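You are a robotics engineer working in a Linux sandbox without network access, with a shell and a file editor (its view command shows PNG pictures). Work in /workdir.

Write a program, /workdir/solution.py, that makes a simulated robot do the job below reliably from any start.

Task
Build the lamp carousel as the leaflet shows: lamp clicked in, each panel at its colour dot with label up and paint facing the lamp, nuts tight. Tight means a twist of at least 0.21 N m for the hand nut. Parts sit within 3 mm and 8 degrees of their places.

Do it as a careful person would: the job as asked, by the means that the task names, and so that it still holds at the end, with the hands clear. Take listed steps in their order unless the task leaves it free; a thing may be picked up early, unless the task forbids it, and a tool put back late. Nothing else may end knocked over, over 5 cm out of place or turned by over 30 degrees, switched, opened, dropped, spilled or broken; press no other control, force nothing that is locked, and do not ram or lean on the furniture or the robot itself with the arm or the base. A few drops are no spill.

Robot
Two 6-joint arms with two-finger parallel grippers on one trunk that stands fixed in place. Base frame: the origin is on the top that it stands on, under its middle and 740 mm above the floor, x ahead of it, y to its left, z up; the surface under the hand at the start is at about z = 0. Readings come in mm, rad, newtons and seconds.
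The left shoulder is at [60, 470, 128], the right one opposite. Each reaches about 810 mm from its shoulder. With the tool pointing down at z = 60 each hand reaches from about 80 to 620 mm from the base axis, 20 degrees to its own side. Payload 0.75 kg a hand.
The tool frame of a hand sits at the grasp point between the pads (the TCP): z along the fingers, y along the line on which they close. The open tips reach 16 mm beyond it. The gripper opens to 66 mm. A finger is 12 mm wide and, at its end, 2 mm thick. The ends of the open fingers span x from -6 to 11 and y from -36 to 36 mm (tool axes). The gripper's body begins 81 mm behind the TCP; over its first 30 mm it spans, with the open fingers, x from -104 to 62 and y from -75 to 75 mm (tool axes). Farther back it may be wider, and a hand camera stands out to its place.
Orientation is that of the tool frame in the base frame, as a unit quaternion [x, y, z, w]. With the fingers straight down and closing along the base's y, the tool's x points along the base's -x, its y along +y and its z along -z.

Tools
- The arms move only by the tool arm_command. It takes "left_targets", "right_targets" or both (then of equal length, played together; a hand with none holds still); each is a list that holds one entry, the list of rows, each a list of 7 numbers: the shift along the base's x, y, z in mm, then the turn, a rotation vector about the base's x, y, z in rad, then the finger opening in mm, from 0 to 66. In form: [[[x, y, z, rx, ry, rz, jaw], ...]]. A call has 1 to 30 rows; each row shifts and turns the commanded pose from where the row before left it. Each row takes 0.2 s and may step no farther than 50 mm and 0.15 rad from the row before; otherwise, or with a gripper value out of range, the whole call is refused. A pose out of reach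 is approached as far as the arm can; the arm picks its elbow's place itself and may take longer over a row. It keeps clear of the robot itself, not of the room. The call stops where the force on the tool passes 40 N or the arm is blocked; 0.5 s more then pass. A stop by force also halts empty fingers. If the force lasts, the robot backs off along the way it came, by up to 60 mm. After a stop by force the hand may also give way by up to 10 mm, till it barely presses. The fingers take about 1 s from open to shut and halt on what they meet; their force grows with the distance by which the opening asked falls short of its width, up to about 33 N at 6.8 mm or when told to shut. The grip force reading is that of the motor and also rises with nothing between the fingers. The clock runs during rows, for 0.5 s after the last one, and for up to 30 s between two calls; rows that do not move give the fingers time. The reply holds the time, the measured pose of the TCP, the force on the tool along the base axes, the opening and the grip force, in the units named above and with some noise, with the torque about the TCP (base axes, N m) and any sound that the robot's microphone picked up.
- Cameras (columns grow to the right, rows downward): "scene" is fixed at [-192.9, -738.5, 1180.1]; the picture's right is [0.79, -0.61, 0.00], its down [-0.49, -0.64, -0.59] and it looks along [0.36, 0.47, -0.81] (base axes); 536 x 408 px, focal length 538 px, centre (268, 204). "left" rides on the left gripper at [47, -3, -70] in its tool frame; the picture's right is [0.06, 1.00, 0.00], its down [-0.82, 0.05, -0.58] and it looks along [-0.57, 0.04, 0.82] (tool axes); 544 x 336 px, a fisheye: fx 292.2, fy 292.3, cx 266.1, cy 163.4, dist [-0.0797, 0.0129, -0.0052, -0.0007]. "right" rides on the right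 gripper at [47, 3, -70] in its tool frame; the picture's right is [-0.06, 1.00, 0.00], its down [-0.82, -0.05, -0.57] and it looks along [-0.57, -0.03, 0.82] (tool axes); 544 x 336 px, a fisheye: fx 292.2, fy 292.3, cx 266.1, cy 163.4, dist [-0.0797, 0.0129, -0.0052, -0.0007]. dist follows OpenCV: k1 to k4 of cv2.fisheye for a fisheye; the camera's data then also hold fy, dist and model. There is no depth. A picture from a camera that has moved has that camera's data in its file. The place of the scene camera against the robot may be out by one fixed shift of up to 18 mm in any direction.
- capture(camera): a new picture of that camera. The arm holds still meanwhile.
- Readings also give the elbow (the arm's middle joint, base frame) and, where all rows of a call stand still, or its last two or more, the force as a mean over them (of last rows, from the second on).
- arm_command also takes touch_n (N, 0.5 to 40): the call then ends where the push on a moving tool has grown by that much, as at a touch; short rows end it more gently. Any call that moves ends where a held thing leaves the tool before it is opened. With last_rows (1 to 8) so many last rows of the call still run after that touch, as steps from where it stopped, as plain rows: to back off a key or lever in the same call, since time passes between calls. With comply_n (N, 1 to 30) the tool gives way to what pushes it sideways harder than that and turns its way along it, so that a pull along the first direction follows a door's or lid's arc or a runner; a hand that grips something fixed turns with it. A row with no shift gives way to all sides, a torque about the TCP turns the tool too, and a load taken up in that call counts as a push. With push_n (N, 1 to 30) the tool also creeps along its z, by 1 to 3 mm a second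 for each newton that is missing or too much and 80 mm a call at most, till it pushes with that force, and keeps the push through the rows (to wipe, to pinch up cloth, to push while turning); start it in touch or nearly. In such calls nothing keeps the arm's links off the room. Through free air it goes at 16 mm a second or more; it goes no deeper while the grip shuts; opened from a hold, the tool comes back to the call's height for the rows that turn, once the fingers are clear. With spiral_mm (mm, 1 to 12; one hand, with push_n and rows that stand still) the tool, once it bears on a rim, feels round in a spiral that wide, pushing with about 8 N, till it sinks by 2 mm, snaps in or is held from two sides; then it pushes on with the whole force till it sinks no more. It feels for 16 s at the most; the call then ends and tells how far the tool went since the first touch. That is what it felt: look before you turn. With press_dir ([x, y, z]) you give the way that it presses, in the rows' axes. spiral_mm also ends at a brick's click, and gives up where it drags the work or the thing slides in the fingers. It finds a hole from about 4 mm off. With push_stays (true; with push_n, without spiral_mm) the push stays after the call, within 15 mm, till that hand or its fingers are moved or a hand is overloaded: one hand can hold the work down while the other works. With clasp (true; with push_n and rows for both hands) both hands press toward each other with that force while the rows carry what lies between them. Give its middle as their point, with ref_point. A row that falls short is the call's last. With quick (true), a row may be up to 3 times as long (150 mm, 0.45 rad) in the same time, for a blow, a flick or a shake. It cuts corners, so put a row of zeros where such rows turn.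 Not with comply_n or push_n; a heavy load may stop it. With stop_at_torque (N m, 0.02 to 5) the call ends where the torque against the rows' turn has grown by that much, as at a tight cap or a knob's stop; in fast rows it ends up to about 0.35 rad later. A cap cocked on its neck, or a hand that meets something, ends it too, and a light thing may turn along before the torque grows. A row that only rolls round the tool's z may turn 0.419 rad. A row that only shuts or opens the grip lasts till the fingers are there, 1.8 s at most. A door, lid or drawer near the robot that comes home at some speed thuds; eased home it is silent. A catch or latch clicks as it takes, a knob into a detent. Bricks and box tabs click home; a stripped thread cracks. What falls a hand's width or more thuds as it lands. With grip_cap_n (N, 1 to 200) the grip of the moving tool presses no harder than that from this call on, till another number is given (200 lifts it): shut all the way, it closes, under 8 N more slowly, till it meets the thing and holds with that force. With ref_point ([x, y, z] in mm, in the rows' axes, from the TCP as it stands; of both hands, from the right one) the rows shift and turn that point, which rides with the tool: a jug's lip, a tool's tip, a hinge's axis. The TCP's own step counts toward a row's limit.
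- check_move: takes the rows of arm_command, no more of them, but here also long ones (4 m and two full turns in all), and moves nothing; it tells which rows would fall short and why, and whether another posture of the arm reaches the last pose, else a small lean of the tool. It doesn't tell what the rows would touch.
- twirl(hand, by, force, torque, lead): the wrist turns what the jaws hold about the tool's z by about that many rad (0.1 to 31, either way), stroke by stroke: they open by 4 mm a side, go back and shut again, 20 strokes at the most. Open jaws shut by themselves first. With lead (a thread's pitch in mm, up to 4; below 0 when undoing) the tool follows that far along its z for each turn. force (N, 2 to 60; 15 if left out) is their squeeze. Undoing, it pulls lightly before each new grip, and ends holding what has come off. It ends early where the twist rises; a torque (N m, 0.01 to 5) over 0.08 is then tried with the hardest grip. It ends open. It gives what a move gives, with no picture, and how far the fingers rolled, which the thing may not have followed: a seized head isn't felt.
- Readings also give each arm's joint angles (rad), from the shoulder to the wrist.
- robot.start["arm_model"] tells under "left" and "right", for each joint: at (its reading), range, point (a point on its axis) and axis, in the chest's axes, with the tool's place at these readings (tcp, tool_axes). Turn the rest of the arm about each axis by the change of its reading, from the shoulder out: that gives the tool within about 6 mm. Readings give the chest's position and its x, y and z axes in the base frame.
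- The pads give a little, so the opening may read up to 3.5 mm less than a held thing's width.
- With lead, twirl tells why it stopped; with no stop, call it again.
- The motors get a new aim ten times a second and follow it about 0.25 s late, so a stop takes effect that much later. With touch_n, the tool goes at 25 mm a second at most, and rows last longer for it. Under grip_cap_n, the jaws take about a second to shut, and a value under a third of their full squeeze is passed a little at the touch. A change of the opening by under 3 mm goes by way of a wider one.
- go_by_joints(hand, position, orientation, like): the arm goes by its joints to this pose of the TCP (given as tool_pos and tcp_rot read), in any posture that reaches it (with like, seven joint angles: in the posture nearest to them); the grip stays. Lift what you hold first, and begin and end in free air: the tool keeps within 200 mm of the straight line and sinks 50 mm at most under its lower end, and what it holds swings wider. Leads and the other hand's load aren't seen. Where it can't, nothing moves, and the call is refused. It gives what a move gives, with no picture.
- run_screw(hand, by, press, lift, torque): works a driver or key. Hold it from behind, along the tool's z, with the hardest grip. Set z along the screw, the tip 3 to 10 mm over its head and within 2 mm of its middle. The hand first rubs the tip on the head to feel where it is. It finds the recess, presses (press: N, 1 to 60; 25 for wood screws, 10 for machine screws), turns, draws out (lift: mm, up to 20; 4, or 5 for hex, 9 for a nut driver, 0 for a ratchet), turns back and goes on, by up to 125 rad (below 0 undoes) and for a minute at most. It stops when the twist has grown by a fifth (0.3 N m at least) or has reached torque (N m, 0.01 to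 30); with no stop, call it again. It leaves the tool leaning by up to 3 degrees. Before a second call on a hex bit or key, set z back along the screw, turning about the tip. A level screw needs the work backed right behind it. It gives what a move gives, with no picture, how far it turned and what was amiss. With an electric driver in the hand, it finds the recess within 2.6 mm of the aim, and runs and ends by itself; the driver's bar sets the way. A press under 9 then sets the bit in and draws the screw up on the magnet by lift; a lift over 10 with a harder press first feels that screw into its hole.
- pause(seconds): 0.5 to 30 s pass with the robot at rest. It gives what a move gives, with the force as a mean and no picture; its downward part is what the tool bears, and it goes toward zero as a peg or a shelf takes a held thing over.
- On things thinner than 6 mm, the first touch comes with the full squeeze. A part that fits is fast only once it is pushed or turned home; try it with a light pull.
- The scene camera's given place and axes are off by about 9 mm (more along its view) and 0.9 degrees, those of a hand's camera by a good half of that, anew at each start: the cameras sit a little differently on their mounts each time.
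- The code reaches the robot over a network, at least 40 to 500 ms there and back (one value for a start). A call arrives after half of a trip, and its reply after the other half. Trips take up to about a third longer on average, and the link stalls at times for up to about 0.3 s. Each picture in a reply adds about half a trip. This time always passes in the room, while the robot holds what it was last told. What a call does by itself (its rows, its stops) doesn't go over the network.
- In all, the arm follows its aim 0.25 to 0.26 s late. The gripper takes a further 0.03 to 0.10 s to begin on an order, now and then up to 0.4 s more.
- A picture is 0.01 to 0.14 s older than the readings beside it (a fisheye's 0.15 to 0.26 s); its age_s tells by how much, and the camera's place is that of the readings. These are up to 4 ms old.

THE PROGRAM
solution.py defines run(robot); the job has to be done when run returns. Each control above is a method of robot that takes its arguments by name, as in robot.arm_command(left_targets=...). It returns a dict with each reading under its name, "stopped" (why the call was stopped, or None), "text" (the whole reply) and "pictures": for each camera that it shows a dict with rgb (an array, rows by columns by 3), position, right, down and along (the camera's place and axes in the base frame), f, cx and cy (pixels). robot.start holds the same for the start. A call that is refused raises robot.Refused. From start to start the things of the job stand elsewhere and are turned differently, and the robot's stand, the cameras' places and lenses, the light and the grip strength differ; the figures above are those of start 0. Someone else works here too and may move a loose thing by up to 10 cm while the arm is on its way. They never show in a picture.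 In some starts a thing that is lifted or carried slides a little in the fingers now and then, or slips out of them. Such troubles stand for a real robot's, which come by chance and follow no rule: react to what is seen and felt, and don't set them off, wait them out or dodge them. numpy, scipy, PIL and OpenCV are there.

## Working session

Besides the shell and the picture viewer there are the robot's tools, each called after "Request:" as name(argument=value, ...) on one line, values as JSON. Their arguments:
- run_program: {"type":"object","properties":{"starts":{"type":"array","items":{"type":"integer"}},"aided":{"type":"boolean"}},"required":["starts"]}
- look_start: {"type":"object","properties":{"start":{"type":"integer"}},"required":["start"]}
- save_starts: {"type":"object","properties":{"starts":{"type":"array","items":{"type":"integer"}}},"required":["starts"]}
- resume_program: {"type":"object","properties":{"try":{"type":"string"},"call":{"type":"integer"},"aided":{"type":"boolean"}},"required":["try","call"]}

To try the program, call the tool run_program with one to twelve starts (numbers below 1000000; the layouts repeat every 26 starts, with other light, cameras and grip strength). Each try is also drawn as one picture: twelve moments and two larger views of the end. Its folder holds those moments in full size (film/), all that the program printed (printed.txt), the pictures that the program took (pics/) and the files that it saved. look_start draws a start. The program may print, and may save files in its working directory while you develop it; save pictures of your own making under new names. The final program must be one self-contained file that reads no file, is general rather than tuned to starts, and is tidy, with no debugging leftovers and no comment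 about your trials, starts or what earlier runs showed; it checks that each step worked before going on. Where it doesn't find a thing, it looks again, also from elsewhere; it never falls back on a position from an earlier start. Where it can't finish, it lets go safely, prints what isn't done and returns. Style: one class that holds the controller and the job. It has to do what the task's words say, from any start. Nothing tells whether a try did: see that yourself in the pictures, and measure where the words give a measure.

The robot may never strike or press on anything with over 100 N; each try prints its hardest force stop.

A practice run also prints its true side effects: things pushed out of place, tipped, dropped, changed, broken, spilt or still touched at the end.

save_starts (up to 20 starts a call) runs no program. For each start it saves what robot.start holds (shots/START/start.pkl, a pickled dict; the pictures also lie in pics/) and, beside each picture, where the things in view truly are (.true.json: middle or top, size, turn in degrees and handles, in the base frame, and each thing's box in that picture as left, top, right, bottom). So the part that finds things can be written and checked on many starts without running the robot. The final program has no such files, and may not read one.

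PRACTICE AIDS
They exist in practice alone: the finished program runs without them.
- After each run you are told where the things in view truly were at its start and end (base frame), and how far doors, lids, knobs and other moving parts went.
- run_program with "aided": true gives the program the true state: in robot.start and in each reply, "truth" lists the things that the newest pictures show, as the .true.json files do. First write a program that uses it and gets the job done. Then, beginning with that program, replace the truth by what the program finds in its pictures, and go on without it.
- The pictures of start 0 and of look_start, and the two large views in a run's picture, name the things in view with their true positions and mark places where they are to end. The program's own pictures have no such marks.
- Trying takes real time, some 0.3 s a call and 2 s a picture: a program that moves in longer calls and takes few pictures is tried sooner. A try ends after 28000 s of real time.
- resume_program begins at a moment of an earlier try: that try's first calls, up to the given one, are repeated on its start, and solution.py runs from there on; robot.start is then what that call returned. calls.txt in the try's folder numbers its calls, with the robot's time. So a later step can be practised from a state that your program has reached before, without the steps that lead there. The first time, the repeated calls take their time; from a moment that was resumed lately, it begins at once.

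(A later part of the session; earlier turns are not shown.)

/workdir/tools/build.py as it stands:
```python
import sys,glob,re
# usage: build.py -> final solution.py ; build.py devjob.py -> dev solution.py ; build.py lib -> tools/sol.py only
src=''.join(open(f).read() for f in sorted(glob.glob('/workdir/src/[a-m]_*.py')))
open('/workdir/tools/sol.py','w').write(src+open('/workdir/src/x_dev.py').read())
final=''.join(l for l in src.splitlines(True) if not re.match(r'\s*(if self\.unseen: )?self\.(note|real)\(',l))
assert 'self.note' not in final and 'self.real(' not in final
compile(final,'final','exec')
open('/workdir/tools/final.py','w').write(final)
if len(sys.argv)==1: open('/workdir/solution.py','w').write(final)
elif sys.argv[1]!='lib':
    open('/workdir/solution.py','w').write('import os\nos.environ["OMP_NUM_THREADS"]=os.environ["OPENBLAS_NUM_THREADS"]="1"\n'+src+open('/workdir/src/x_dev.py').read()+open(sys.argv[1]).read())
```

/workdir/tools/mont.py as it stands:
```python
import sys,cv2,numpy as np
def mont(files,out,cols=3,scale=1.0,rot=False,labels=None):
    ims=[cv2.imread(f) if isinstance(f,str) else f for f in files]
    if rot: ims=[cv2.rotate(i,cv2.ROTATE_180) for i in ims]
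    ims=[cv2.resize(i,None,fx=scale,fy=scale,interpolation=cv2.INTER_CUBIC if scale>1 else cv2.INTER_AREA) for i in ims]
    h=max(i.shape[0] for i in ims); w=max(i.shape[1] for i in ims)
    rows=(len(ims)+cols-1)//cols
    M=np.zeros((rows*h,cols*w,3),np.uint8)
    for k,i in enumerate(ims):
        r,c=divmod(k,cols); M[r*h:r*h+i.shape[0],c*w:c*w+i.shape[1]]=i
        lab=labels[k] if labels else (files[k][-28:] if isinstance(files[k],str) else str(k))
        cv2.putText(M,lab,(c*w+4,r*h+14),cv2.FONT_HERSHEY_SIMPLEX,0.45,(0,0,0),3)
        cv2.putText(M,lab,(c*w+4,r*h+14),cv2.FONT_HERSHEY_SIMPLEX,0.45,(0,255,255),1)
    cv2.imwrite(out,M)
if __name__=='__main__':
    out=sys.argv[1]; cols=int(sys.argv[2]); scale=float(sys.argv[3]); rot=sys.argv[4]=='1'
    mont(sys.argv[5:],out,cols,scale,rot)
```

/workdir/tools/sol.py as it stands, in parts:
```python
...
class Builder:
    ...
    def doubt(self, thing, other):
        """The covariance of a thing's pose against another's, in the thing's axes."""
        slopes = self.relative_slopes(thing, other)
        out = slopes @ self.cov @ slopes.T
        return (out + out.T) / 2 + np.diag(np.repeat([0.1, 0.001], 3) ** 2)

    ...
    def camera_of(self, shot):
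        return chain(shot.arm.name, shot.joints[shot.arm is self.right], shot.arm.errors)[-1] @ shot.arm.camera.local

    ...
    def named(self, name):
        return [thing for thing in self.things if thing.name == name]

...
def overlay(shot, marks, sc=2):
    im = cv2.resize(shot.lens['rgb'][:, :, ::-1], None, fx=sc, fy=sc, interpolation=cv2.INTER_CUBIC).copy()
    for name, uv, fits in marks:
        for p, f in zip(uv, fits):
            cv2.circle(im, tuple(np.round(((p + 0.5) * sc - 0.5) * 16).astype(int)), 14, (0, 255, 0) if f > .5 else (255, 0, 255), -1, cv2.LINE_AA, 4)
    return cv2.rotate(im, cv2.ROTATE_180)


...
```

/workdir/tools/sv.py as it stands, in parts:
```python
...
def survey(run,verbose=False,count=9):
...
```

```bash
cd /workdir; d=runs/028_start149; ls $d/ov | head -60 | tr '\n' ' '; python3 tools/mont.py tmp/m.png 3 0.6 0 $d/ov/0104.jpg $d/ov/0115.jpg $d/ov/0117.jpg $d/ov/0125.jpg $d/ov/0145.jpg $d/ov/0016.jpg; cat src/f_survey.py
```

```text
0000.jpg 0006.jpg 0008.jpg 0010.jpg 0012.jpg 0015.jpg 0017.jpg 0019.jpg 0021.jpg 0024.jpg 0026.jpg 0029.jpg 0036.jpg 0038.jpg 0040.jpg 0043.jpg 0044.jpg 0050.jpg 0051.jpg 0055.jpg 0058.jpg 0064.jpg 0066.jpg 0068.jpg 0071.jpg 0073.jpg 0074.jpg 0083.jpg 0086.jpg 0088.jpg 0089.jpg 0097.jpg 0098.jpg 0101.jpg 0104.jpg 0106.jpg 0108.jpg 0110.jpg 0112.jpg 0115.jpg 0117.jpg 0119.jpg 0121.jpg 0125.jpg 0127.jpg 0129.jpg 0131.jpg 0133.jpg 0136.jpg 0138.jpg 0140.jpg 0142.jpg 0145.jpg 0147.jpg 0149.jpg 0151.jpg 0153.jpg 0156.jpg 0158.jpg 0160.jpg 
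    # ------------------------------------------------------------ finding things

    def review(self, shots):
        """Goes through earlier pictures, with the arms believed to stand as they stood then."""
        now = Record(joints=[arm.joints for arm in self.arms.values()])
        for shot in [*shots, now]:
            for arm, joints in zip(self.arms.values(), shot.joints):
                self.set_joints(arm, joints)
            if shot is not now:
                yield shot

    def camera_of(self, shot):
        return chain(shot.arm.name, shot.joints[shot.arm is self.right], shot.arm.errors)[-1] @ shot.arm.camera.local

    def family(self, thing):
        """A thing and all that rides with it."""
        return [thing] + [rider for each in self.things if each.parent is thing for rider in self.family(each)]

    def tints_at(self, shots, points, grow=1.0):
        """The mean tint at each point over the pictures that show it; grey where none does."""
        total, count, solids = np.zeros((len(points), 3)), 1e-6, self.solids(self.arms.values(), cameras=True)
        for shot in shots:
            camera = self.camera_of(shot)
            pixels = project(shot.lens, apply(inverse(camera), points))
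            seen = (in_view(shot, pixels) & ~hidden(camera[:3, 3], points, solids, grow))[:, None]
            total += seen * (tints_of(sample(shot.rgb, pixels[None])[0]).T - (0, *GREY))
            count += seen
        return total / count + (0, *GREY)

    def scan(self, shots, marks, turns, middle, reach, solids=()):
        """Tries a thing in these turns all over a patch of table, outside the solids. Returns the best score and pose."""
        groups = [(tint, np.round(apply(turns, points) / CELL).astype(int)) for tint, points in marks]
        pad, (rows, columns) = max(abs(cells[..., :2]).max() for _, cells in groups), 2 * (np.array(reach) // CELL).astype(int) + 1
        grid = np.r_[middle[:2], 0] + CELL * np.dstack([*np.indices((rows + 2 * pad, columns + 2 * pad))
                                                        - np.reshape((rows // 2 + pad, columns // 2 + pad), (2, 1, 1)),
                                                        np.zeros((rows + 2 * pad, columns + 2 * pad))])
        planes = {tint: [likeness(tints_of(shot.rgb), tint) for shot in shots] for tint, _ in marks}

        @lru_cache(maxsize=None)
        def layer(tint, level):
            total = np.zeros(grid.shape[:2], np.complex64)
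            for shot, plane in zip(shots, planes[tint]):
                camera, points = self.camera_of(shot), grid + level * CELL * Z
                pixels, coarse = project(shot.lens, apply(inverse(camera), points)), points[2::4, 2::4]
                clear = ~hidden(camera[:3, 3], coarse.reshape(-1, 3), solids, 3).reshape(coarse.shape[:2])
                total += in_view(shot, pixels) * cv2.resize(clear.astype(np.float32), grid.shape[1::-1]) * (sample(plane, pixels) + 1j)
            return total

        places = grid[pad:pad + rows, pad:pad + columns]
        free, best = clearance(places[:, :, None] + 13 * Z, 0, solids) > 12, (-1, None)
        bare = np.float32(clearance(grid[:, :, None] + 3 * Z, 0, solids, 3) > 0)
        for k, turn in enumerate(turns):
            score = free * (sum(bare[pad + x:pad + x + rows, pad + y:pad + y + columns] for x, y, _ in groups[0][1][k]) / len(marks[0][1])) ** 3
            for tint, cells in groups:
                total = sum(layer(tint, z)[pad + x:pad + x + rows, pad + y:pad + y + columns] for x, y, z in cells[k])
                score *= (total.real / (total.imag + 0.15 * len(cells[k]))) ** (1 / len(groups))
            if score.max() > best[0]:
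                best = score.max(), pose(place=places.reshape(-1, 3)[score.argmax()]) @ turn
        return best

    def spot(self, shots, kind, middle=TABLE[0], reach=TABLE[1], skip=(), ruled_out=()):
        """Where a thing of this kind stands clear of all others, or None."""
        marks, angles = MARKS[kind]
        turns = shift(0, 0, 14 * (kind == "ring")) @ spin(2, np.arange(*angles) * DEG)
        taken = [*ROBOT_SOLIDS, *ruled_out, *self.solids((*skip, *self.arms.values()), cameras=True)]
        score, frame = self.scan(shots, marks, turns, middle, reach, taken)
        self.note("spot", kind, round(score, 2), frame[:3, 3].round(), round(heading(frame[:3, 0]) / DEG))
        return frame if score > 0.42 else None

    def turned_to_dots(self, shot, frame):
        """The base's pose, from one that is right but for sixths of a turn; None if the dots don't tell."""
        dots = apply(frame, np.array([apply(slot, DOT) for slot in SLOTS.values()]))
        tints = self.tints_at([shot], (dots[:, None] + circles((0.1, 4), [0], 6)).reshape(-1, 3), -9).reshape(6, -1, 3)
        colours, hues = (tints[..., 1:] - GREY).mean(1), np.array(list(HUES.values())) * DEG
        fits = np.array([np.exp(-(wrapped(heading(colours) - np.roll(hues, k)) / 0.45) ** 2) @ np.minimum(length(colours) / 0.15, 1)
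                         for k in range(6)])
        self.note("dots", fits.round(1))
        return frame @ spin(2, fits.argmax() * 60 * DEG) if fits.max() > np.sort(fits)[-2] + 1.3 else None

    def find_base(self, shots):
        """Finds the base in each picture on its own, which also shows how the arms truly stand."""
        found = False
        for shot in self.review(shots):
            frame = self.spot([shot], "base", *((self.base.local[:3, 3], (90, 90)) if found else TABLE), self.things)
            frame = None if frame is None else self.turned_to_dots(shot, frame)
            if frame is not None:
                if not found:
                    self.base = self.base or self.add("base", frame, np.zeros(6))
                    self.assume(self.base, None, frame, (60, 60, 0.02, 1e-4, 1e-4, 0.2))
                self.constrain(self.base, shot.arm.camera, to_twist(inverse(self.base.local) @ frame), np.eye(6)[[0, 1, 5]], (5, 5, 0.05))
                found = self.see(shot, self.base, 0.55) or found
        return found

    def confirm(self, shots, thing):
        """Takes in all that the pictures show of a thing. Tells whether they show it, or None if none of them could."""
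        verdicts = [self.see(shot, thing, 0.6 if thing.kind == "nut" else 0.5) for shot in self.review(shots)]
        self.note("confirm", thing.name, "".join({True: "Y", False: "n", None: "."}[each] for each in verdicts))
        return verdicts.count(True) > verdicts.count(False) / 2 if set(verdicts) - {None} else None

    def find(self, shots, kind, known=None):
        """Looks for a thing that stands on the table, a new one unless one is given. Tells whether it was found."""
        thing = known or self.add(kind, shift(0, 0, -500), np.zeros(6))
        before, ruled_out = (thing.parent, thing.local), []
        for _ in range(3):
            frame = self.spot(shots, kind, *TABLE, self.family(thing) + [self.stand] * (kind == "ring"), ruled_out)
            if frame is None:
                break
            if known and kind == "panel rack":
                frame = frame @ spin(2, np.pi * (frame[:3, 0] @ before[1][:3, 0] < 0))
            self.assume(thing, None, frame, (4, 4, 0.02, 1e-4, 1e-4, {"nut": 0.25, "panel rack": 0.05, "lamp rack": 0.04}.get(kind, 1e-4)))
            if kind not in EDGES or self.confirm(shots, thing):
                thing.seat = seat_on(None, thing.local, 0)
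                if kind == "ring":
                    self.find_holes(shots, thing)
                return True
            ruled_out += placed(frame, [drum(8, 0, 20)])
        self.assume(thing, *before, (2, 2, 0.02, 1e-4, 1e-4, 0.02))
        if not known:
            self.things.remove(thing)
        return False

    def find_holes(self, shots, ring):
        """Turns the ring to where its holes show, and finds the stand under it."""
        angles, dents = np.arange(0, 360, 1.5) * DEG, 0
        for shot in shots:
            tints = self.tints_at([shot], apply(ring.local, ROD_CIRCLE * spin(2, angles)[:, :3, 0] + 6 * Z), -2)
            before, after = np.roll(tints, 4, 0), np.roll(tints, -4, 0)
            dent = np.minimum(length(tints - before), length(tints - after)) - length(before - after)
            dents += (np.clip(dent, 0, 0.4) * (np.minimum(before, after)[:, 1] > 0.7)).reshape(3, -1).sum(0)
        dents = dents + 0.7 * (np.roll(dents, 1) + np.roll(dents, -1))
        self.note("holes", dents.argmax() * 1.5, np.sort(dents)[[-1, -3, -6, -10]])
        self.assume(ring, None, ring.local @ spin(2, angles[dents.argmax()] - 30 * DEG), (2, 2, 0.02, 1e-4, 1e-4, 0.02))
        self.confirm(shots, ring)
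        frame = self.spot(shots, "ring stand", ring.local[:3, 3], (4, 4), self.things)
        if frame is not None:
            self.stand = self.stand or self.add("ring stand", frame, np.zeros(6))
            self.stand.local = frame

    def overlook(self, views):
        """Pictures of the table from both hands, high above it."""
        shots = []
        for arm, side in ((self.left, 1), (self.right, -1)):
            for x, y, yaw, lean in views:
                if self.visit(arm, shift(x, side * y, 330) @ pointing(-side * yaw * DEG, lean * DEG)):
                    shots.append(self.snap(arm))
            self.park(arm)
        return shots

    def survey(self):
        """Finds the base and everything that stands round it, looking from more places for what doesn't show."""
        for arm in self.arms.values():
            self.prepare(arm, self.robot.start["pictures"][arm.name])
        for arm in self.arms.values():
            self.park(arm)
        shots, rounds = self.overlook(OVERLOOKS[0]), list(OVERLOOKS[1:])

        def seek(*kinds):
            for kind in kinds:
                while not (self.find_base(shots) if kind == "base" else self.find(shots, kind)):
                    if not rounds:
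                        raise LookupError(f"didn't find the {kind}")
                    shots.extend(self.overlook(rounds.pop(0)))

        seek("base", "leaflet", "ring", "lamp rack")
        self.add_rider("lamp", seat_on(*self.named("lamp rack"), RACK_PEGS[0], 14), (0.5, 0.5, 0.1, 0.015, 0.015, 1e-4))
        for peg in RACK_PEGS[1:]:
            self.add_rider("spacer", seat_on(*self.named("lamp rack"), peg, 30), (0.5, 0.5, 0.1, 0.01, 0.01, 1e-4))
        seek("panel rack")
        panels = [self.add_rider("panel", seat_on(*self.named("panel rack"), slot, 16), (0.7, 0.8, 0.1, 0.01, 0.03, 0.015)) for slot in RACK_SLOTS]
        seek("wide tube", "narrow tube", "lid", "nut", "nut", "nut")
        self.walls = ROOM_WALLS
        self.tell_apart(shots, panels)

    def named(self, name):
        return [thing for thing in self.things if thing.name == name]

    def add_rider(self, kind, seat, sigma):
        self.add(kind, seat.local, sigma, seat.parent).seat = seat
        return self.things[-1]

    def tell_apart(self, shots, panels):
        """Finds each panel's painted side and its colour, looking from other sides until all six are told apart."""
        rack, sides, paints = panels[0].parent, spin(2, np.array([0, np.pi])), np.zeros((12, 2))
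        for _ in range(6):
            faces = np.vstack([self.frame(panel) @ sides for panel in panels])
            points = apply(faces, lattice([-1.5], (-12, 0, 12), (60, 72, 84)))
            boards = [board for panel in panels for board in placed(self.frame(panel), SOLIDS["panel"])]

            def frontal(eye):
                return -(unit(eye - points[:, 4]) * faces[:, :3, 0]).sum(1)

            def liking(eye):
                return wanted @ (np.clip(frontal(eye), 0, 0.5) * (~hidden(eye, np.vstack(points), boards)).reshape(12, -1).mean(1))

            for shot in shots:
                colours = self.tints_at([shot], np.vstack(points), -0.5)[:, 1:].reshape(12, -1, 2) - GREY
                colours = colours[range(12), np.argsort(length(colours))[:, -3]]
                better = (frontal(self.camera_of(shot)[:3, 3]) > 0.22) & (length(colours) > length(paints))
                paints[better] = colours[better]
            vivid = length(paints).reshape(6, 2)
            misses = abs(wrapped(heading(paints.reshape(6, 2, 2)[range(6), vivid.argmax(1)])[:, None] - np.array(list(HUES.values())) * DEG))
            names = linear_sum_assignment(misses ** 2)[1]
            told = (vivid.max(1) > np.maximum(0.38, 1.5 * vivid.min(1))) & (misses[range(6), names] < 28 * DEG)
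            self.note("paints", vivid.T.round(2).tolist(), names, (misses[range(6), names] / DEG).round())
            if told.all():
                for panel, side, name in zip(panels, sides[vivid.argmax(1)], names):
                    panel.name, panel.local, panel.seat.local = list(HUES)[name] + " panel", panel.local @ side, panel.seat.local @ side
                return
            wanted = np.repeat(~told, 2) * np.where(length(paints) < 0.01, 1, 0.4) * np.tile(self.rng.uniform(0.5, 1, 2), 6)
            shots = [self.look_at(apply(rack.local, 70 * Z), 220, 330, liking)]
            self.confirm(shots, rack)
        raise RuntimeError("couldn't tell the panels apart")

    def look_at(self, point, near, far, liking):
        """A picture of a point by a free hand, from where the camera's place is liked best."""
        views = [(liking((tool @ arm.camera.local)[:3, 3]), arm, tool) for arm in self.arms.values() if arm.held is None
                 for tool in self.viewpoints(arm, point, self.solids((arm,)), near, far)]
        for _, arm, tool in sorted(views, key=lambda view: -view[0])[:5]:
            if self.visit(arm, tool):
                return self.snap(arm)
        raise RuntimeError("found no place to look from")[ WARN:0@0.063] global loadsave.cpp:275 findDecoder imread_('runs/028_start149/ov/0016.jpg'): can't open/read file: check file path/integrity
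Traceback (most recent call last):
  File "/workdir/tools/mont.py", line 17, in <module>
    mont(sys.argv[5:],out,cols,scale,rot)
    ~~~~^^^^^^^^^^^^^^^^^^^^^^^^^^^^^^^^^
  File "/workdir/tools/mont.py", line 5, in mont
    ims=[cv2.resize(i,None,fx=scale,fy=scale,interpolation=cv2.INTER_CUBIC if scale>1 else cv2.INTER_AREA) for i in ims]
         ~~~~~~~~~~^^^^^^^^^^^^^^^^^^^^^^^^^^^^^^^^^^^^^^^^^^^^^^^^^^^^^^^^^^^^^^^^^^^^^^^^^^^^^^^^^^^^^^^
cv2.error: OpenCV(4.12.0) /io/opencv/modules/imgproc/src/resize.cpp:4208: error: (-215:Assertion failed) !ssize.empty() in function 'resize'
```

View /workdir/tmp/m.png

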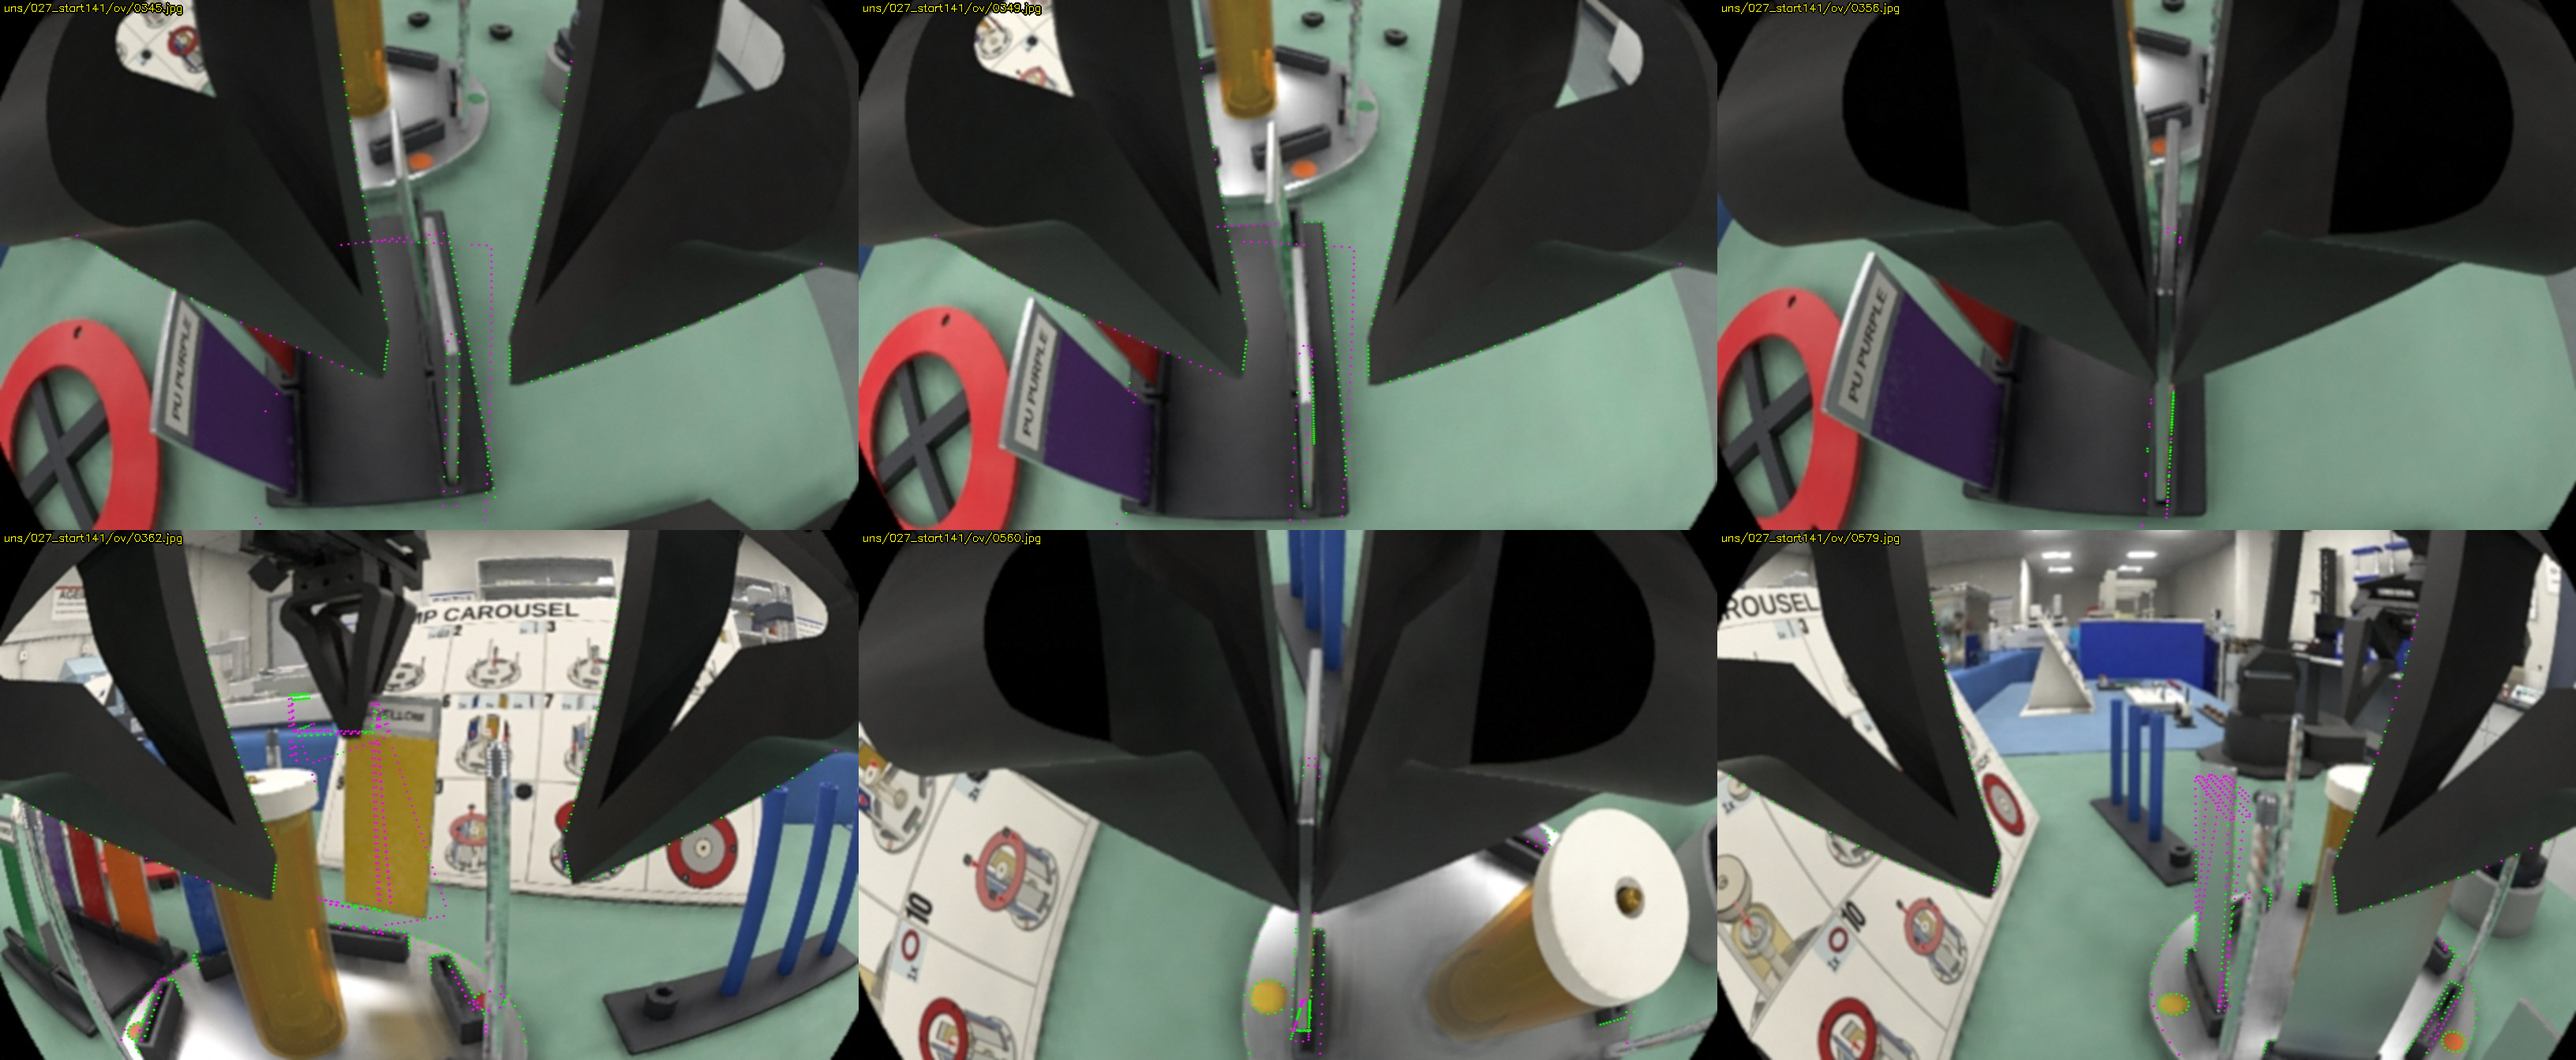

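```bash
cd /workdir; d=runs/028_start149; grep "spot\|confirm" $d/dev.txt | head -40 | cut -c1-120; python3 tools/mont.py tmp/m.png 3 0.5 0 $d/ov/0104.jpg $d/ov/0115.jpg $d/ov/0117.jpg $d/ov/0119.jpg $d/ov/0121.jpg $d/ov/0145.jpg
```

```text
[22 48s cpu1] spot base 0.68 [274.  10.   0.] 0
[22 48s cpu1] spot base 0.57 [282.  -6.   0.] 56
[22 48s cpu1] spot base 0.76 [259. -20.   0.] 0
[22 48s cpu1] spot base 0.65 [253. -18.   0.] 56
[22 48s cpu1] spot base 0.68 [261. -28.   0.] 0
[22 48s cpu1] spot base 0.61 [268. -21.   0.] 48
[22 48s cpu1] spot base 0.75 [268.  -9.   0.] 56
[22 48s cpu1] spot base 0.7 [264. -13.   0.] 56
[22 48s cpu2] spot leaflet 0.86 [ 502. -102.    0.] 0
[22 48s cpu3] spot ring 0.89 [438. 270.  14.] 0
[22 48s cpu3] confirm ring YYYYY.YY
[22 48s cpu3] confirm ring YYYYY.YY
[22 48s cpu3] spot ring stand 0.67 [436. 267.   0.] 48
[22 48s cpu4] spot lamp rack 0.81 [ 422. -274.    0.] -3
[22 48s cpu4] confirm lamp rack Y.YYYYYY
[22 48s cpu4] spot panel rack 0.79 [186. 246.   0.] 0
[22 48s cpu4] confirm panel rack YYYYY.Y.
[22 48s cpu5] spot wide tube 0.63 [  54. -330.    0.] 0
[22 48s cpu5] confirm wide tube .....Y..
[22 48s cpu5] spot narrow tube 0.73 [ 482. -446.    0.] 0
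[22 48s cpu5] confirm narrow tube ..Y.Y...
[22 48s cpu5] spot lid 0.92 [ 330. -194.    0.] 0
[22 48s cpu6] confirm lid Y.Y.YYYY
[22 48s cpu6] spot nut 0.96 [ 214. -282.    0.] 0
[22 48s cpu6] confirm nut Y.Y.YY.Y
[22 48s cpu6] spot nut 0.95 [ 86. -94.   0.] 0
[22 48s cpu6] confirm nut YY.YYYYY
[22 48s cpu6] spot nut 0.93 [ 258. -186.    0.] 0
[22 48s cpu6] confirm nut Y.Y.YYYY
[24 56s cpu7] confirm panel rack Y
[26 58s cpu7] confirm panel rack Y
[122 226s cpu12] confirm base YYYYYYYY
[122 226s cpu12] confirm ring YYYYY.YY
[122 226s cpu12] confirm lamp rack Y.Y.YYYY
[122 226s cpu13] confirm panel rack YYYYY.Y.
[122 226s cpu13] confirm lid Y.Y.YYYY
[122 226s cpu13] confirm nut ..Y.YY.Y
[122 226s cpu13] confirm nut YY.YYYYY
[122 226s cpu13] confirm nut Y.Y.YYYY
[122 226s cpu13] confirm wide tube .......Y
```

View /workdir/tmp/m.png

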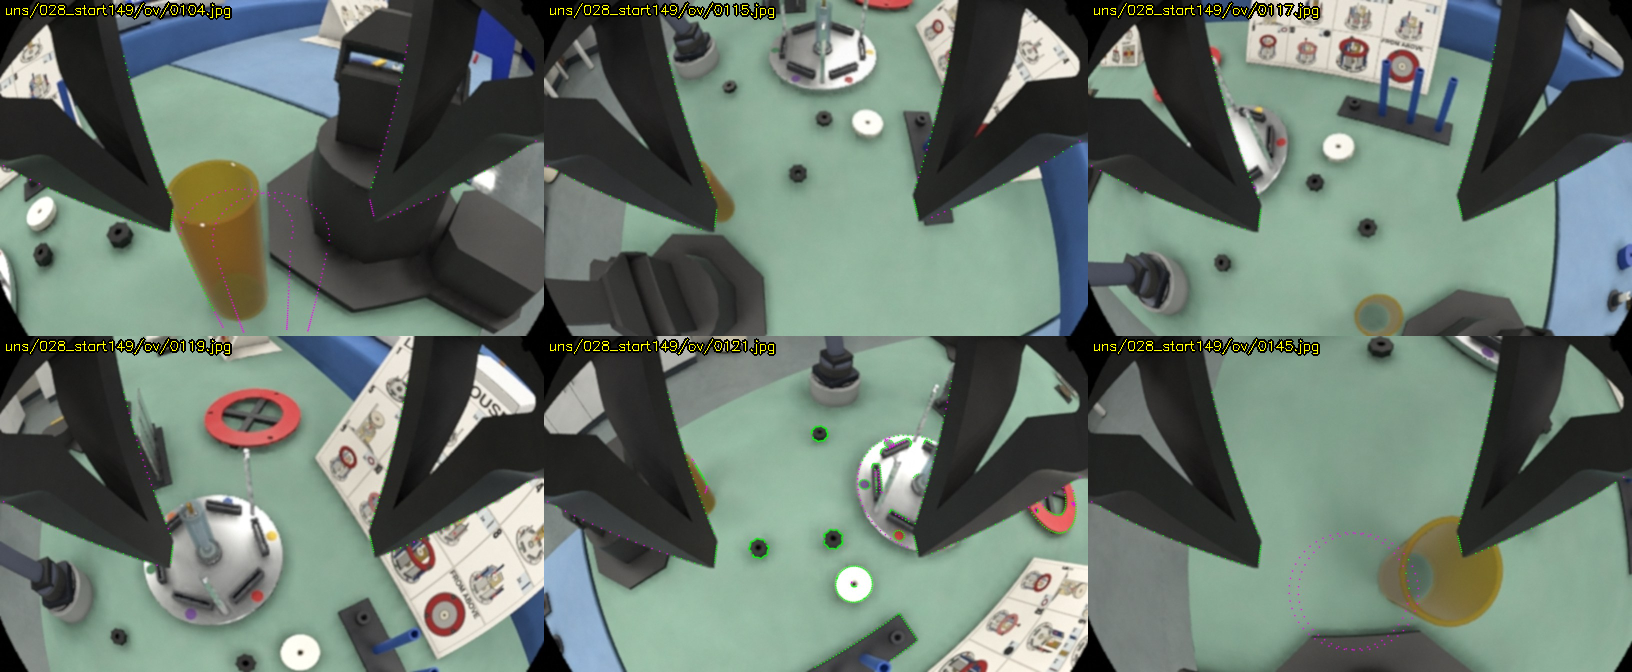

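```bash
cd /workdir; d=runs/028_start149; python3 tools/mont.py tmp/m.png 3 0.5 0 $d/ov/0015.jpg $d/ov/0017.jpg $d/ov/0021.jpg; grep -h "confirm \(wide\|narrow\|lid\|nut\)" runs/02[5-8]*/dev.txt | grep "^\[2[0-9] " | awk '{s=$NF; n=gsub(/Y/,"Y",s); print $5, n}' | sort | uniq -c; ls tools tmp | tr '\n' ' '
```

```text
      6 lid 2
     11 lid 3
     13 lid 4
      2 lid 5
      5 lid 6
      4 lid 7
      1 lid 8
      1 narrow 1
      5 narrow 2
      7 narrow 3
     10 narrow 4
      8 narrow 6
      5 narrow 7
      6 narrow 8
      1 nut 1
      4 nut 2
     22 nut 3
     36 nut 4
     27 nut 5
     21 nut 6
     10 nut 7
      5 nut 8
      1 wide 1
      3 wide 2
      5 wide 3
     14 wide 4
      4 wide 5
      8 wide 6
      1 wide 7
      6 wide 8
tmp: a.py ba.py cal.py cols.pk common.py cov.py d0.txt d1.txt dead.pkl dry.txt e.py f0.txt f1.txt f2.txt fall.py feas.py fing.py fr.pk fr.py fr2.py fr3.py fr4.py fr5.py fr6.py fr7.py hunt.py j.py j_dropper.py j_drops.py j_tip.py job.py lean.py lean2.py lean3.py lean_117.pkl lean_118.pkl lean_119.pkl lean_120.pkl lean_121.pkl lean_122.pkl lean_123.pkl lean_124.pkl lean_125.pkl lean_126.pkl lean_127.pkl lean_128.pkl m.png m2.png mk.sh model.py model2.py nf.py o1 o1.txt o2 o2.txt pan.py poses.py prof.py r6.py s1.py s2.py s3.py s4.py slip.py sv.sh t.out t.py t2.py t3.py v.py  tools: basem.py build.py crop.py drops.py dry.py ed.py ef.py ev.py exlib.py final.py geo.py kin.py layouts.py lint.py mont.py nut.py plot.py rect.py rp.py seg.py sol.py st.py summ.py sv.py tr.py 
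```

View /workdir/tmp/m.png

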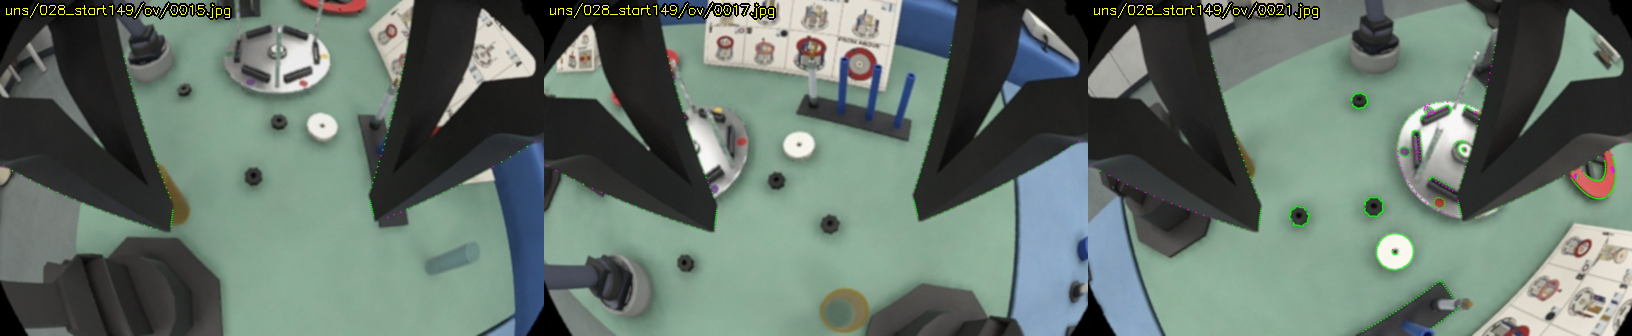

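```bash
cd /workdir; cat tools/sv.py; cat tmp/sv.sh; sed -n 1,60p tools/rp.py; sed -n 1,130p src/b_vision.py
```

```text
# replays the survey pictures of a run without truth and compares with the truth
import sys; sys.path.insert(0,'/workdir/tools')
from st import *
from layouts import layout
import glob
def survey(run,verbose=False,count=9):
    s=int(run.split('start')[1]); st0,tr=layout(s%26); Dev.quiet=not verbose
    L=log(run); fs=sorted(glob.glob(f'/workdir/runs/{run}/st/*.pkl'))[:count]
    if s>=26: st0=pickle.load(open(f'/workdir/runs/{run}/start.pkl','rb'))
    b=Dev(Record(start=st0))
    shots=[]; P={int(f[-8:-4]):pickle.load(open(f,'rb'))[1:] for f in fs}
    class Stop(Exception): pass
    def overlook(views):
        if shots: raise Stop('more views')
        b.assumed=1
        for n,name,k,r in L:
            if n>max(P): break
            if name=='capture':
                arm=b.arms[P[n][0]]; pic=P[n][1]; arm.joints=solve_joints(arm.name,b.camera_reading(pic)@inverse(arm.mount))[0]; shots.append(b.prepare(arm,pic))
            else: b.read(r)
        return shots
    def look_at(*a): raise Stop('look_at')
    b.overlook=overlook; b.park=lambda arm:None; b.look_at=look_at
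    try: b.survey(); res='ok'
    except Stop as e: res=str(e)
    names={'lamp': 'xenon lamp', 'narrow tube': 'narrow filter tube', 'wide tube': 'wide filter tube', 'lid': 'filter lid', 'spacer': 'spacer tube', 'ring': 'top ring', 'nut': 'hand nut', 'base': 'carousel base'}
    o=[]
    for t in b.things:
        c=[x for x in tr if x['name']==(names.get(t.kind) or t.name.replace('panel','exposure panel'))]
        f=b.frame(t)
        if c:
            x=min(c,key=lambda x:length(f[:2,3]-x['centre'][:2])); e=length(f[:2,3]-x['centre'][:2]); per={'base':360,'ring':120,'nut':45,'panel':360}.get(t.kind)
            o.append(f"{t.name[:6]} {e:.0f}"+(f"/{wrapped(heading(f[:3,0])/DEG-x['yaw']-90,per):.0f}" if per else '') if e<20 else f'{t.name}?{f[:2,3].round()}')
        elif t.kind!='panel': o.append(f"{t.name}{f[:2,3].round()}{heading(f[:3,0])/DEG:.0f}")
    print(run,res,f'cpu{time.process_time():.0f}',', '.join(o),flush=True)
    return b,shots
if __name__=='__main__':
    for d in sorted(glob.glob(f'/workdir/runs/{sys.argv[1]}/log.pkl')): survey(d.split('/')[-2],len(sys.argv)>2)
cd /workdir; python3 tools/build.py lib; (python3 tools/sv.py "$1" v > tmp/f0.txt &  python3 tools/sv.py "$2" v > tmp/f1.txt; wait); cat tmp/f0.txt tmp/f1.txt | sed 's/^\[0 0s cpu[0-9]*\] //' | awk '/^spot base/{next} /^spot nut/{s=s" | nut "$3" "$4$5$6;next} /^spot/{s=s" "substr($2,1,4)" "($3+0>0?$3:$4);next} /sees nut/{s=s" "substr($5,3);next} /^0[0-9][0-9]_/{print $1,$2,$3,s; s=""}' | cut -c1-330
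# rp.py run n0 n1 : replays held-part pictures from state n0 on, with the present code, and compares with the truth
import sys; sys.path.insert(0,'/workdir/tools')
from st import *
from crop import crop
Dev.quiet=True
def picture(run,n): return pickle.load(open(f'/workdir/runs/{run}/st/{n:04d}.pkl','rb'))[1:]
def cut(b,s,t,half=45,sc=3):
    u,v=np.clip(project(s.lens,apply(b.relative(t,s.arm.camera),8*Z)),half,(544-half,336-half)).astype(int)
    im=cv2.resize((255*(s.lens['rgb'][v-half:v+half,u-half:u+half,::-1]/255.)**0.7).astype(np.uint8),None,fx=sc,fy=sc,interpolation=cv2.INTER_CUBIC)
    for name,uv,fits in s.marks:
        if name in('left','right'): continue
        for p,f in zip(uv,fits): cv2.circle(im,tuple((((p-(u-half,v-half)+.5)*sc-.5)*16).round().astype(int)),18,(0,255,0) if f>.5 else (255,0,255),-1,cv2.LINE_AA,4)
    return cv2.rotate(im,cv2.ROTATE_180)
def replay(run,n0,n1,also=('ring',)):
    L=log(run); b,s=load(run,n0); arm=[a for a in b.arms.values() if a.held][0]; t=arm.held; ims=[]
    b.loosen(t,b.play(arm,1.5,0.3,0.02,0.01)+spread(0,0,0,0,0,0.1))
    for n,name,k,r in L:
        if not n0<=n<=n1: continue
        if name!='capture': b.read(r); continue
        side,pic=picture(run,n); a=b.arms[side]; a.joints=solve_joints(side,b.camera_reading(pic)@inverse(a.mount))[0]; s=b.prepare(a,pic)
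        v=[b.see(s,x,0.45) for x in [b.base]+[y for nm in also for y in b.named(nm)]]+[b.check_load(arm,s)]
        tr=r['truth']; B=[x for x in tr if x['name']=='carousel base']; e=b.relative(t,b.base)@np.r_[0,0,8,1]; err=''
        if B:
            Bf=shift(*B[0]['centre'][:2],0)@spin(2,(B[0]['yaw']+90)*DEG); c=[apply(inverse(Bf),x['centre']) for x in tr if x['name']=='hand nut']
            if c: err=(e[:3]-min(c,key=lambda p:length(p-e[:3]))).round(1)
        print(run[-2:],n,side[0],v,'sh',[round(m[2].mean(),2) for m in s.marks if m[0] not in('left','right')],'in hand',apply(t.local,8*Z).round(1),'tilt',round(tilt(b.frame(t))/DEG,1),'err',err)
        ims.append((f'{run[-2:]}:{n}{side[0]}',cut(b,s,t)))
    return ims
if __name__=='__main__':
    ims=[]
    for a in sys.argv[1:]:
        run,n0,n1=a.split(':'); ims+=replay(run.replace('_','_start'),int(n0),int(n1))
    mont([i for _,i in ims],'/workdir/tmp/m.png',7,labels=[l for l,_ in ims])


# ---------------------------------------------------------------- pictures

# A cue is a mix of red, green and blue that is higher on a thing than beside it. An edge names two, and either may show.
CUES = {"light": lambda r, g, b: (r + g + b) / 3, "dark": lambda r, g, b: -(r + g + b) / 3, "warm": lambda r, g, b: 0.7 * (r - b),
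        "blue": lambda r, g, b: b - (r + g) / 2, "red": lambda r, g, b: 0.7 * (r - g), "not mat": lambda r, g, b: r - 2 * g + b,
        "glassy": lambda r, g, b: -6 * np.hypot(r - g + 25, b - g - 22), "vivid": lambda *rgb: np.ptp(rgb, 0),
        "dull": lambda *rgb: -np.ptp(rgb, 0)}
EITHER = ("light", "dark")
# A tint is a colour against the mat's, in logarithms: lightness, red against green, blue against green.
MAT, GREY = np.array([136., 168., 146.]), np.array([0.18, 0.11])
TINTS = {"mat": ((-0.5, 0.15), (-0.05, 0.06), (-0.04, 0.03)), "black": ((-3, -0.45), (0.08, 0.25), (0.02, 0.18)),
         "white": ((-0.05, 1), (0.14, 0.3), (0, 0.16)), "glassy": ((-0.35, -0.08), (-0.08, 0.06), (0.07, 0.16)),
         "amber": ((-0.9, -0.2), (0.15, 0.6), (-0.9, -0.22)), "blue": ((-1.1, -0.35), (-0.4, -0.1), (0.45, 0.8)),
         "red": ((-0.6, 0), (0.8, 1.5), (0, 0.25)), "pale": ((-0.45, 1), (0.09, 0.32), (-0.03, 0.2))}
HUES = {"yellow": -78, "blue": 117, "orange": -44, "green": -147, "purple": 60, "red": -4}


def edge_points(points, along, outward, cue):
    """Rows of a point, the way of its edge, the way off the thing, and two cues."""
    cues = [list(CUES).index(name) for name in ((cue, cue) if isinstance(cue, str) else cue)]
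    return np.hstack([np.broadcast_to(part, (len(points), np.shape(part)[-1])) for part in (points, along, outward, cues)])


def line(start, end, outward, cue, count, trim=0.06):
    start, way = np.array(start, float), np.subtract(end, start)
    return edge_points(start + np.linspace(trim, 1 - trim, count)[:, None] * way, unit(way), np.array(outward), cue)


def rim(radius, height, cue, count, centre=(0, 0)):
    """A level circle with the thing inside it, or with a negative radius the edge of a hole."""
    outward = spin(2, np.arange(count) * 2 * np.pi / count)[:, :3, 0]
    return edge_points(np.r_[centre, height] + radius * outward, np.cross(Z, outward), outward, cue)


def facing(edges, eye):
    """Which of the edges have their outward side turned to the eye."""
    return ((eye - edges[:, :3]) * edges[:, 6:9]).sum(1) > 0


def flanks(eye, radius, bottom, top, cue, count):
    """The two sides of an upright cylinder's outline."""
    if length(eye[:2]) < 1.05 * radius:
        return np.zeros((0, 11))
    turn = np.arccos(radius / length(eye[:2]))
    ways = [spin(2, heading(eye) + side * turn)[:3, 0] for side in (-1, 1)]
    return np.vstack([line(radius * way + bottom * Z, radius * way + top * Z, way, cue, count) for way in ways])


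def end_arc(eye, radius, height, up, cue, count):
    """The part of a cylinder's top (up = 1) or bottom (up = -1) rim that belongs to its outline."""
    edges = rim(radius, height, cue, count)
    edges = edges[facing(edges, eye) != (up * (eye[2] - height) > 0)]
    edges[:, 6:9] += up * Z
    return edges


def drum_outline(eye, radius, bottom, top, cue, around, along):
    return np.vstack([flanks(eye, radius, bottom, top, cue, along), end_arc(eye, radius, top, 1, cue, around),
                      end_arc(eye, radius, bottom, -1, cue, around)])


def box_outline(eye, solid, cue, spacing, creases=False):
    local, axes, out = apply(inverse(solid.frame), eye), np.eye(3), []
    for k, a, b in product(range(3), (-1, 1), (-1, 1)):
        i, j = (k + 1) % 3, (k + 2) % 3
        if 0 < int(a * local[i] > solid.half[i]) + (b * local[j] > solid.half[j]) < 2 + creases:
            outward, along = a * axes[i] + b * axes[j], axes[k] * solid.half[k]
            middle, count = outward * solid.half, int(2 * solid.half[k] / spacing) + 2
            out.append(line(middle - along, middle + along, outward, cue, count, 0.6 / count))
    return moved(solid.frame, np.vstack(out + [np.zeros((0, 11))]))


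def moved(frame, edges):
    turn = frame[:3, :3].T
    return np.hstack([apply(frame, edges[:, :3]), edges[:, 3:6] @ turn, edges[:, 6:9] @ turn, edges[:, 9:]])


def project(lens, points):
    """Pixels of points that are given in a fisheye camera's frame."""
    aside = np.maximum(np.hypot(points[..., 0], points[..., 1]), 1e-9)
    angle = np.arctan2(aside, points[..., 2])
    scale = angle * np.polyval([*lens["dist"][::-1], 1], np.minimum(angle, 1.3) ** 2) / aside
    return points[..., :2] * scale[..., None] * (lens["f"], lens["fy"]) + (lens["cx"], lens["cy"])


def pixel_rays(lens, pixels):
    aside = (pixels - (lens["cx"], lens["cy"])) / (lens["f"], lens["fy"]) + 1e-9
    angle = length(aside)
    for _ in range(3):
        angle = length(aside) / np.polyval([*lens["dist"][::-1], 1], angle ** 2)
    return np.c_[unit(aside) * np.sin(angle)[:, None], np.cos(angle)]


def mat_colour(rgb, otherwise):
    red, green, blue = rgb.transpose(2, 0, 1).astype(float)
    mat = rgb[(green > 1.12 * red) & (green < 1.45 * red) & (green > 1.02 * blue) & (green < 1.35 * blue) & (green > 80)]
    return np.median(mat, 0) if len(mat) > 4000 else otherwise


def tints_of(rgb):
    red, green, blue = (np.log((rgb[..., k] / float(MAT[k]) + 0.08) / 1.08) for k in range(3))
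    return np.array([(red + green + blue) / 3, red - green, blue - green])


def likeness(tints, name):
    return np.exp(-sum(((tint - np.clip(tint, *limits)) / soft) ** 2 for tint, limits, soft in zip(tints, TINTS[name], (0.1, 0.04, 0.03))))


def paint_likeness(tints, name):
    colour = np.stack(tints[1:], -1) - GREY
    miss = wrapped(heading(colour) - HUES.get(name.split()[0], 0) * DEG)
    return np.exp(-(miss / 0.4) ** 4) * np.clip((length(colour) - 0.25) / 0.12, 0, 1)


def develop(picture, mat):
    """A picture, balanced on the mat's colour, and the part of it that is of use."""
    rgb = cv2.GaussianBlur((picture["rgb"] * MAT / mat).astype(np.float32), (0, 0), 0.6)
    rows, columns = np.indices(rgb.shape[:2])
    free = np.hypot(columns - picture["cx"], rows - picture["cy"]) < 278
    free[:3] = free[-3:] = free[:, :3] = free[:, -3:] = False
    return Record(lens=picture, rgb=rgb, free=free)


def sample(image, pixels):
    return cv2.remap(image, pixels.astype(np.float32), None, cv2.INTER_LINEAR, borderMode=cv2.BORDER_REPLICATE)


def gradient(plane, blur):
```

```bash
cd /workdir; python3 tools/build.py lib; cat > tmp/s5.py <<'E'
import sys; sys.path.insert(0,'tools')
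from sv import *
b,shots=survey('028_start149')
mont([overlay(s,[m for m in s.marks if m[0] in('wide tube','nut','lid')],1) for s in shots],'tmp/m.png',3)
t=b.named('wide tube')[0]; print(np.sqrt(np.diag(b.doubt(t,None))), [b.camera_of(s)[:3,3].round() for s in shots])
E
python3 tmp/s5.py; python3 tools/sv.py '028*' | cut -c1-330
```

```text
028_start149 look_at cpu9 base 2/-1, leaflet[ 502. -102.]0, ring 5/-1, ring stand[436. 267.]48, lamp rack[ 424. -270.]-2, lamp 5, spacer 5, spacer 6, spacer 6, panel rack[184. 248.]-1, wide t 2, narrow 5, lid 3, nut?[ 213. -280.], nut?[ 88. -94.], nut 3/-8
[1.44 1.35 0.1  0.   0.   0.  ] [array([234., 459., 406.]), array([ 90., 314., 406.]), array([290., 223., 401.]), array([359., 275., 406.]), array([ 221., -462.,  401.]), array([  77., -308.,  399.]), array([ 279., -222.,  394.]), array([ 350., -280.,  403.])]
028_start146 ok cpu8 base 7/-0, leaflet[ 498. -174.]-2, ring 11/-1, ring stand[473. 291.]27, lamp rack[ 373. -262.]-0, lamp 7, spacer 7, spacer 7, spacer 7, panel rack[243. 285.]-2, yellow 11/-1, green  8/-1, blue p 10/-1, purple 12/-1, red pa 11/-1, orange 10/-1, wide t 4, narrow 7, lid 7, nut 6/1, nut?[ 152. -202.], nut?[ 133.
028_start147 look_at cpu15 base 1/1, leaflet[ 470. -110.]-8, ring 4/1, ring stand[474. 292.]45, lamp rack[ 386. -261.]-3, lamp 1, spacer 1, spacer 1, spacer 1, panel rack[228. 227.]23, wide t 3, narrow 2, lid 1, nut 1/1, nut?[ 289. -287.], nut?[ 157. -362.]
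028_start148 ok cpu22 base 4/-1, leaflet[498. -86.]0, ring 10/-1, ring stand[480. 273.]48, lamp rack[ 348. -266.]5, lamp 5, spacer 6, spacer 7, spacer 7, panel rack[245. 276.]168, orange 8/-1, red pa 9/-1, purple 9/-1, blue p 7/-1, green  5/-1, yellow 10/-1, wide t 4, narrow 4, lid 7, nut?[ 207. -299.], nut?[ 267. -262.], nut 1/
028_start149 look_at cpu30 base 2/-1, leaflet[ 502. -102.]0, ring 5/-1, ring stand[436. 267.]48, lamp rack[ 424. -270.]-2, lamp 5, spacer 5, spacer 6, spacer 6, panel rack[184. 248.]-1, wide t 2, narrow 5, lid 3, nut?[ 213. -280.], nut?[ 88. -94.], nut 3/-8
028_start155 look_at cpu37 base 8/-1, leaflet[438. -22.]0, ring 5/1, ring stand[420. 338.]42, lamp rack[ 264. -215.]6, lamp 8, spacer 8, spacer 8, spacer 8, panel rack[188. 286.]16, wide t 8, narrow 7, lid 7, nut 8/-0, nut?[ 174. -113.], nut?[ -17. -309.]
028_start167 look_at cpu43 base 4/0, leaflet[422. -46.]-8, ring 4/0, ring stand[421. 350.]45, lamp rack[ 296. -217.]15, lamp 4, spacer 5, spacer 4, spacer 5, panel rack[193. 274.]174, wide t 5, narrow 4, lid 5, nut?[  77. -131.], nut 5/1, nut?[ 140. -281.]
028_start170 look_at cpu51 base 7/-0, leaflet[ 458. -146.]-2, ring 7/1, ring stand[433. 221.]57, lamp rack[ 382. -297.]4, lamp 7, spacer 7, spacer 7, spacer 8, panel rack[175. 203.]30, wide t 7, narrow 6, lid 7, nut?[ 282. -264.], nut 6/8, nut?[ 102. -307.]
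028_start171 ok cpu57 base 0/0, leaflet[ 494. -122.]0, ring 1/0, ring stand[495. 228.]39, lamp rack[ 341. -356.]14, lamp 1, spacer 1, spacer 1, spacer 1, panel rack[259. 202.]174, orange 2/0, red pa 2/0, purple 2/0, blue p 2/0, green  3/0, yellow 2/0, wide t 1, narrow 1, lid 3, nut 0/2, nut?[ 142. -295.], nut?[  80. -290.]
028_start172 ok cpu65 base 5/-0, leaflet[ 498. -174.]-2, ring 11/-1, ring stand[473. 291.]21, lamp rack[ 369. -261.]-1, lamp 6, spacer 6, spacer 6, spacer 6, panel rack[242. 287.]178, orange 9/-1, red pa 10/-1, purple 11/-1, blue p 9/-1, green  7/-1, yellow 11/-1, wide t 2, narrow 4, lid 6, nut 3/-1, nut?[ 149. -201.], nut?[ 129
028_start176 ok cpu72 base 6/-0, leaflet[ 478. -114.]-4, ring 3/1, ring stand[489. 292.]27, lamp rack[ 389. -289.]-11, lamp 5, spacer 5, spacer 6, spacer 6, panel rack[249. 275.]10, yellow 1/-0, green  5/-0, blue p 2/-0, purple 2/-0, red pa 2/-0, orange 2/-0, wide t 5, narrow 6, lid 5, nut?[  35. -137.], nut 6/-1, nut?[ 240. -39
028_start197 look_at cpu79 base 1/1, leaflet[ 490. -118.]0, ring 2/-0, ring stand[493. 229.]39, lamp rack[ 342. -357.]14, lamp 0, spacer 1, spacer 1, spacer 1, panel rack[258. 201.]175, wide t 1, narrow 1, lid 3, nut 1/3, nut?[ 142. -297.], nut?[  81. -292.]
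028_start223 ok cpu86 base 4/1, leaflet[ 494. -126.]0, ring 4/0, ring stand[493. 231.]39, lamp rack[ 341. -354.]14, lamp 3, spacer 4, spacer 3, spacer 4, panel rack[256. 203.]175, orange 2/1, red pa 2/1, purple 3/1, blue p 1/1, green  6/1, yellow 2/1, wide t 3, narrow 3, lid 4, nut?[ 141. -294.], nut 2/1, nut?[  80. -289.]
```

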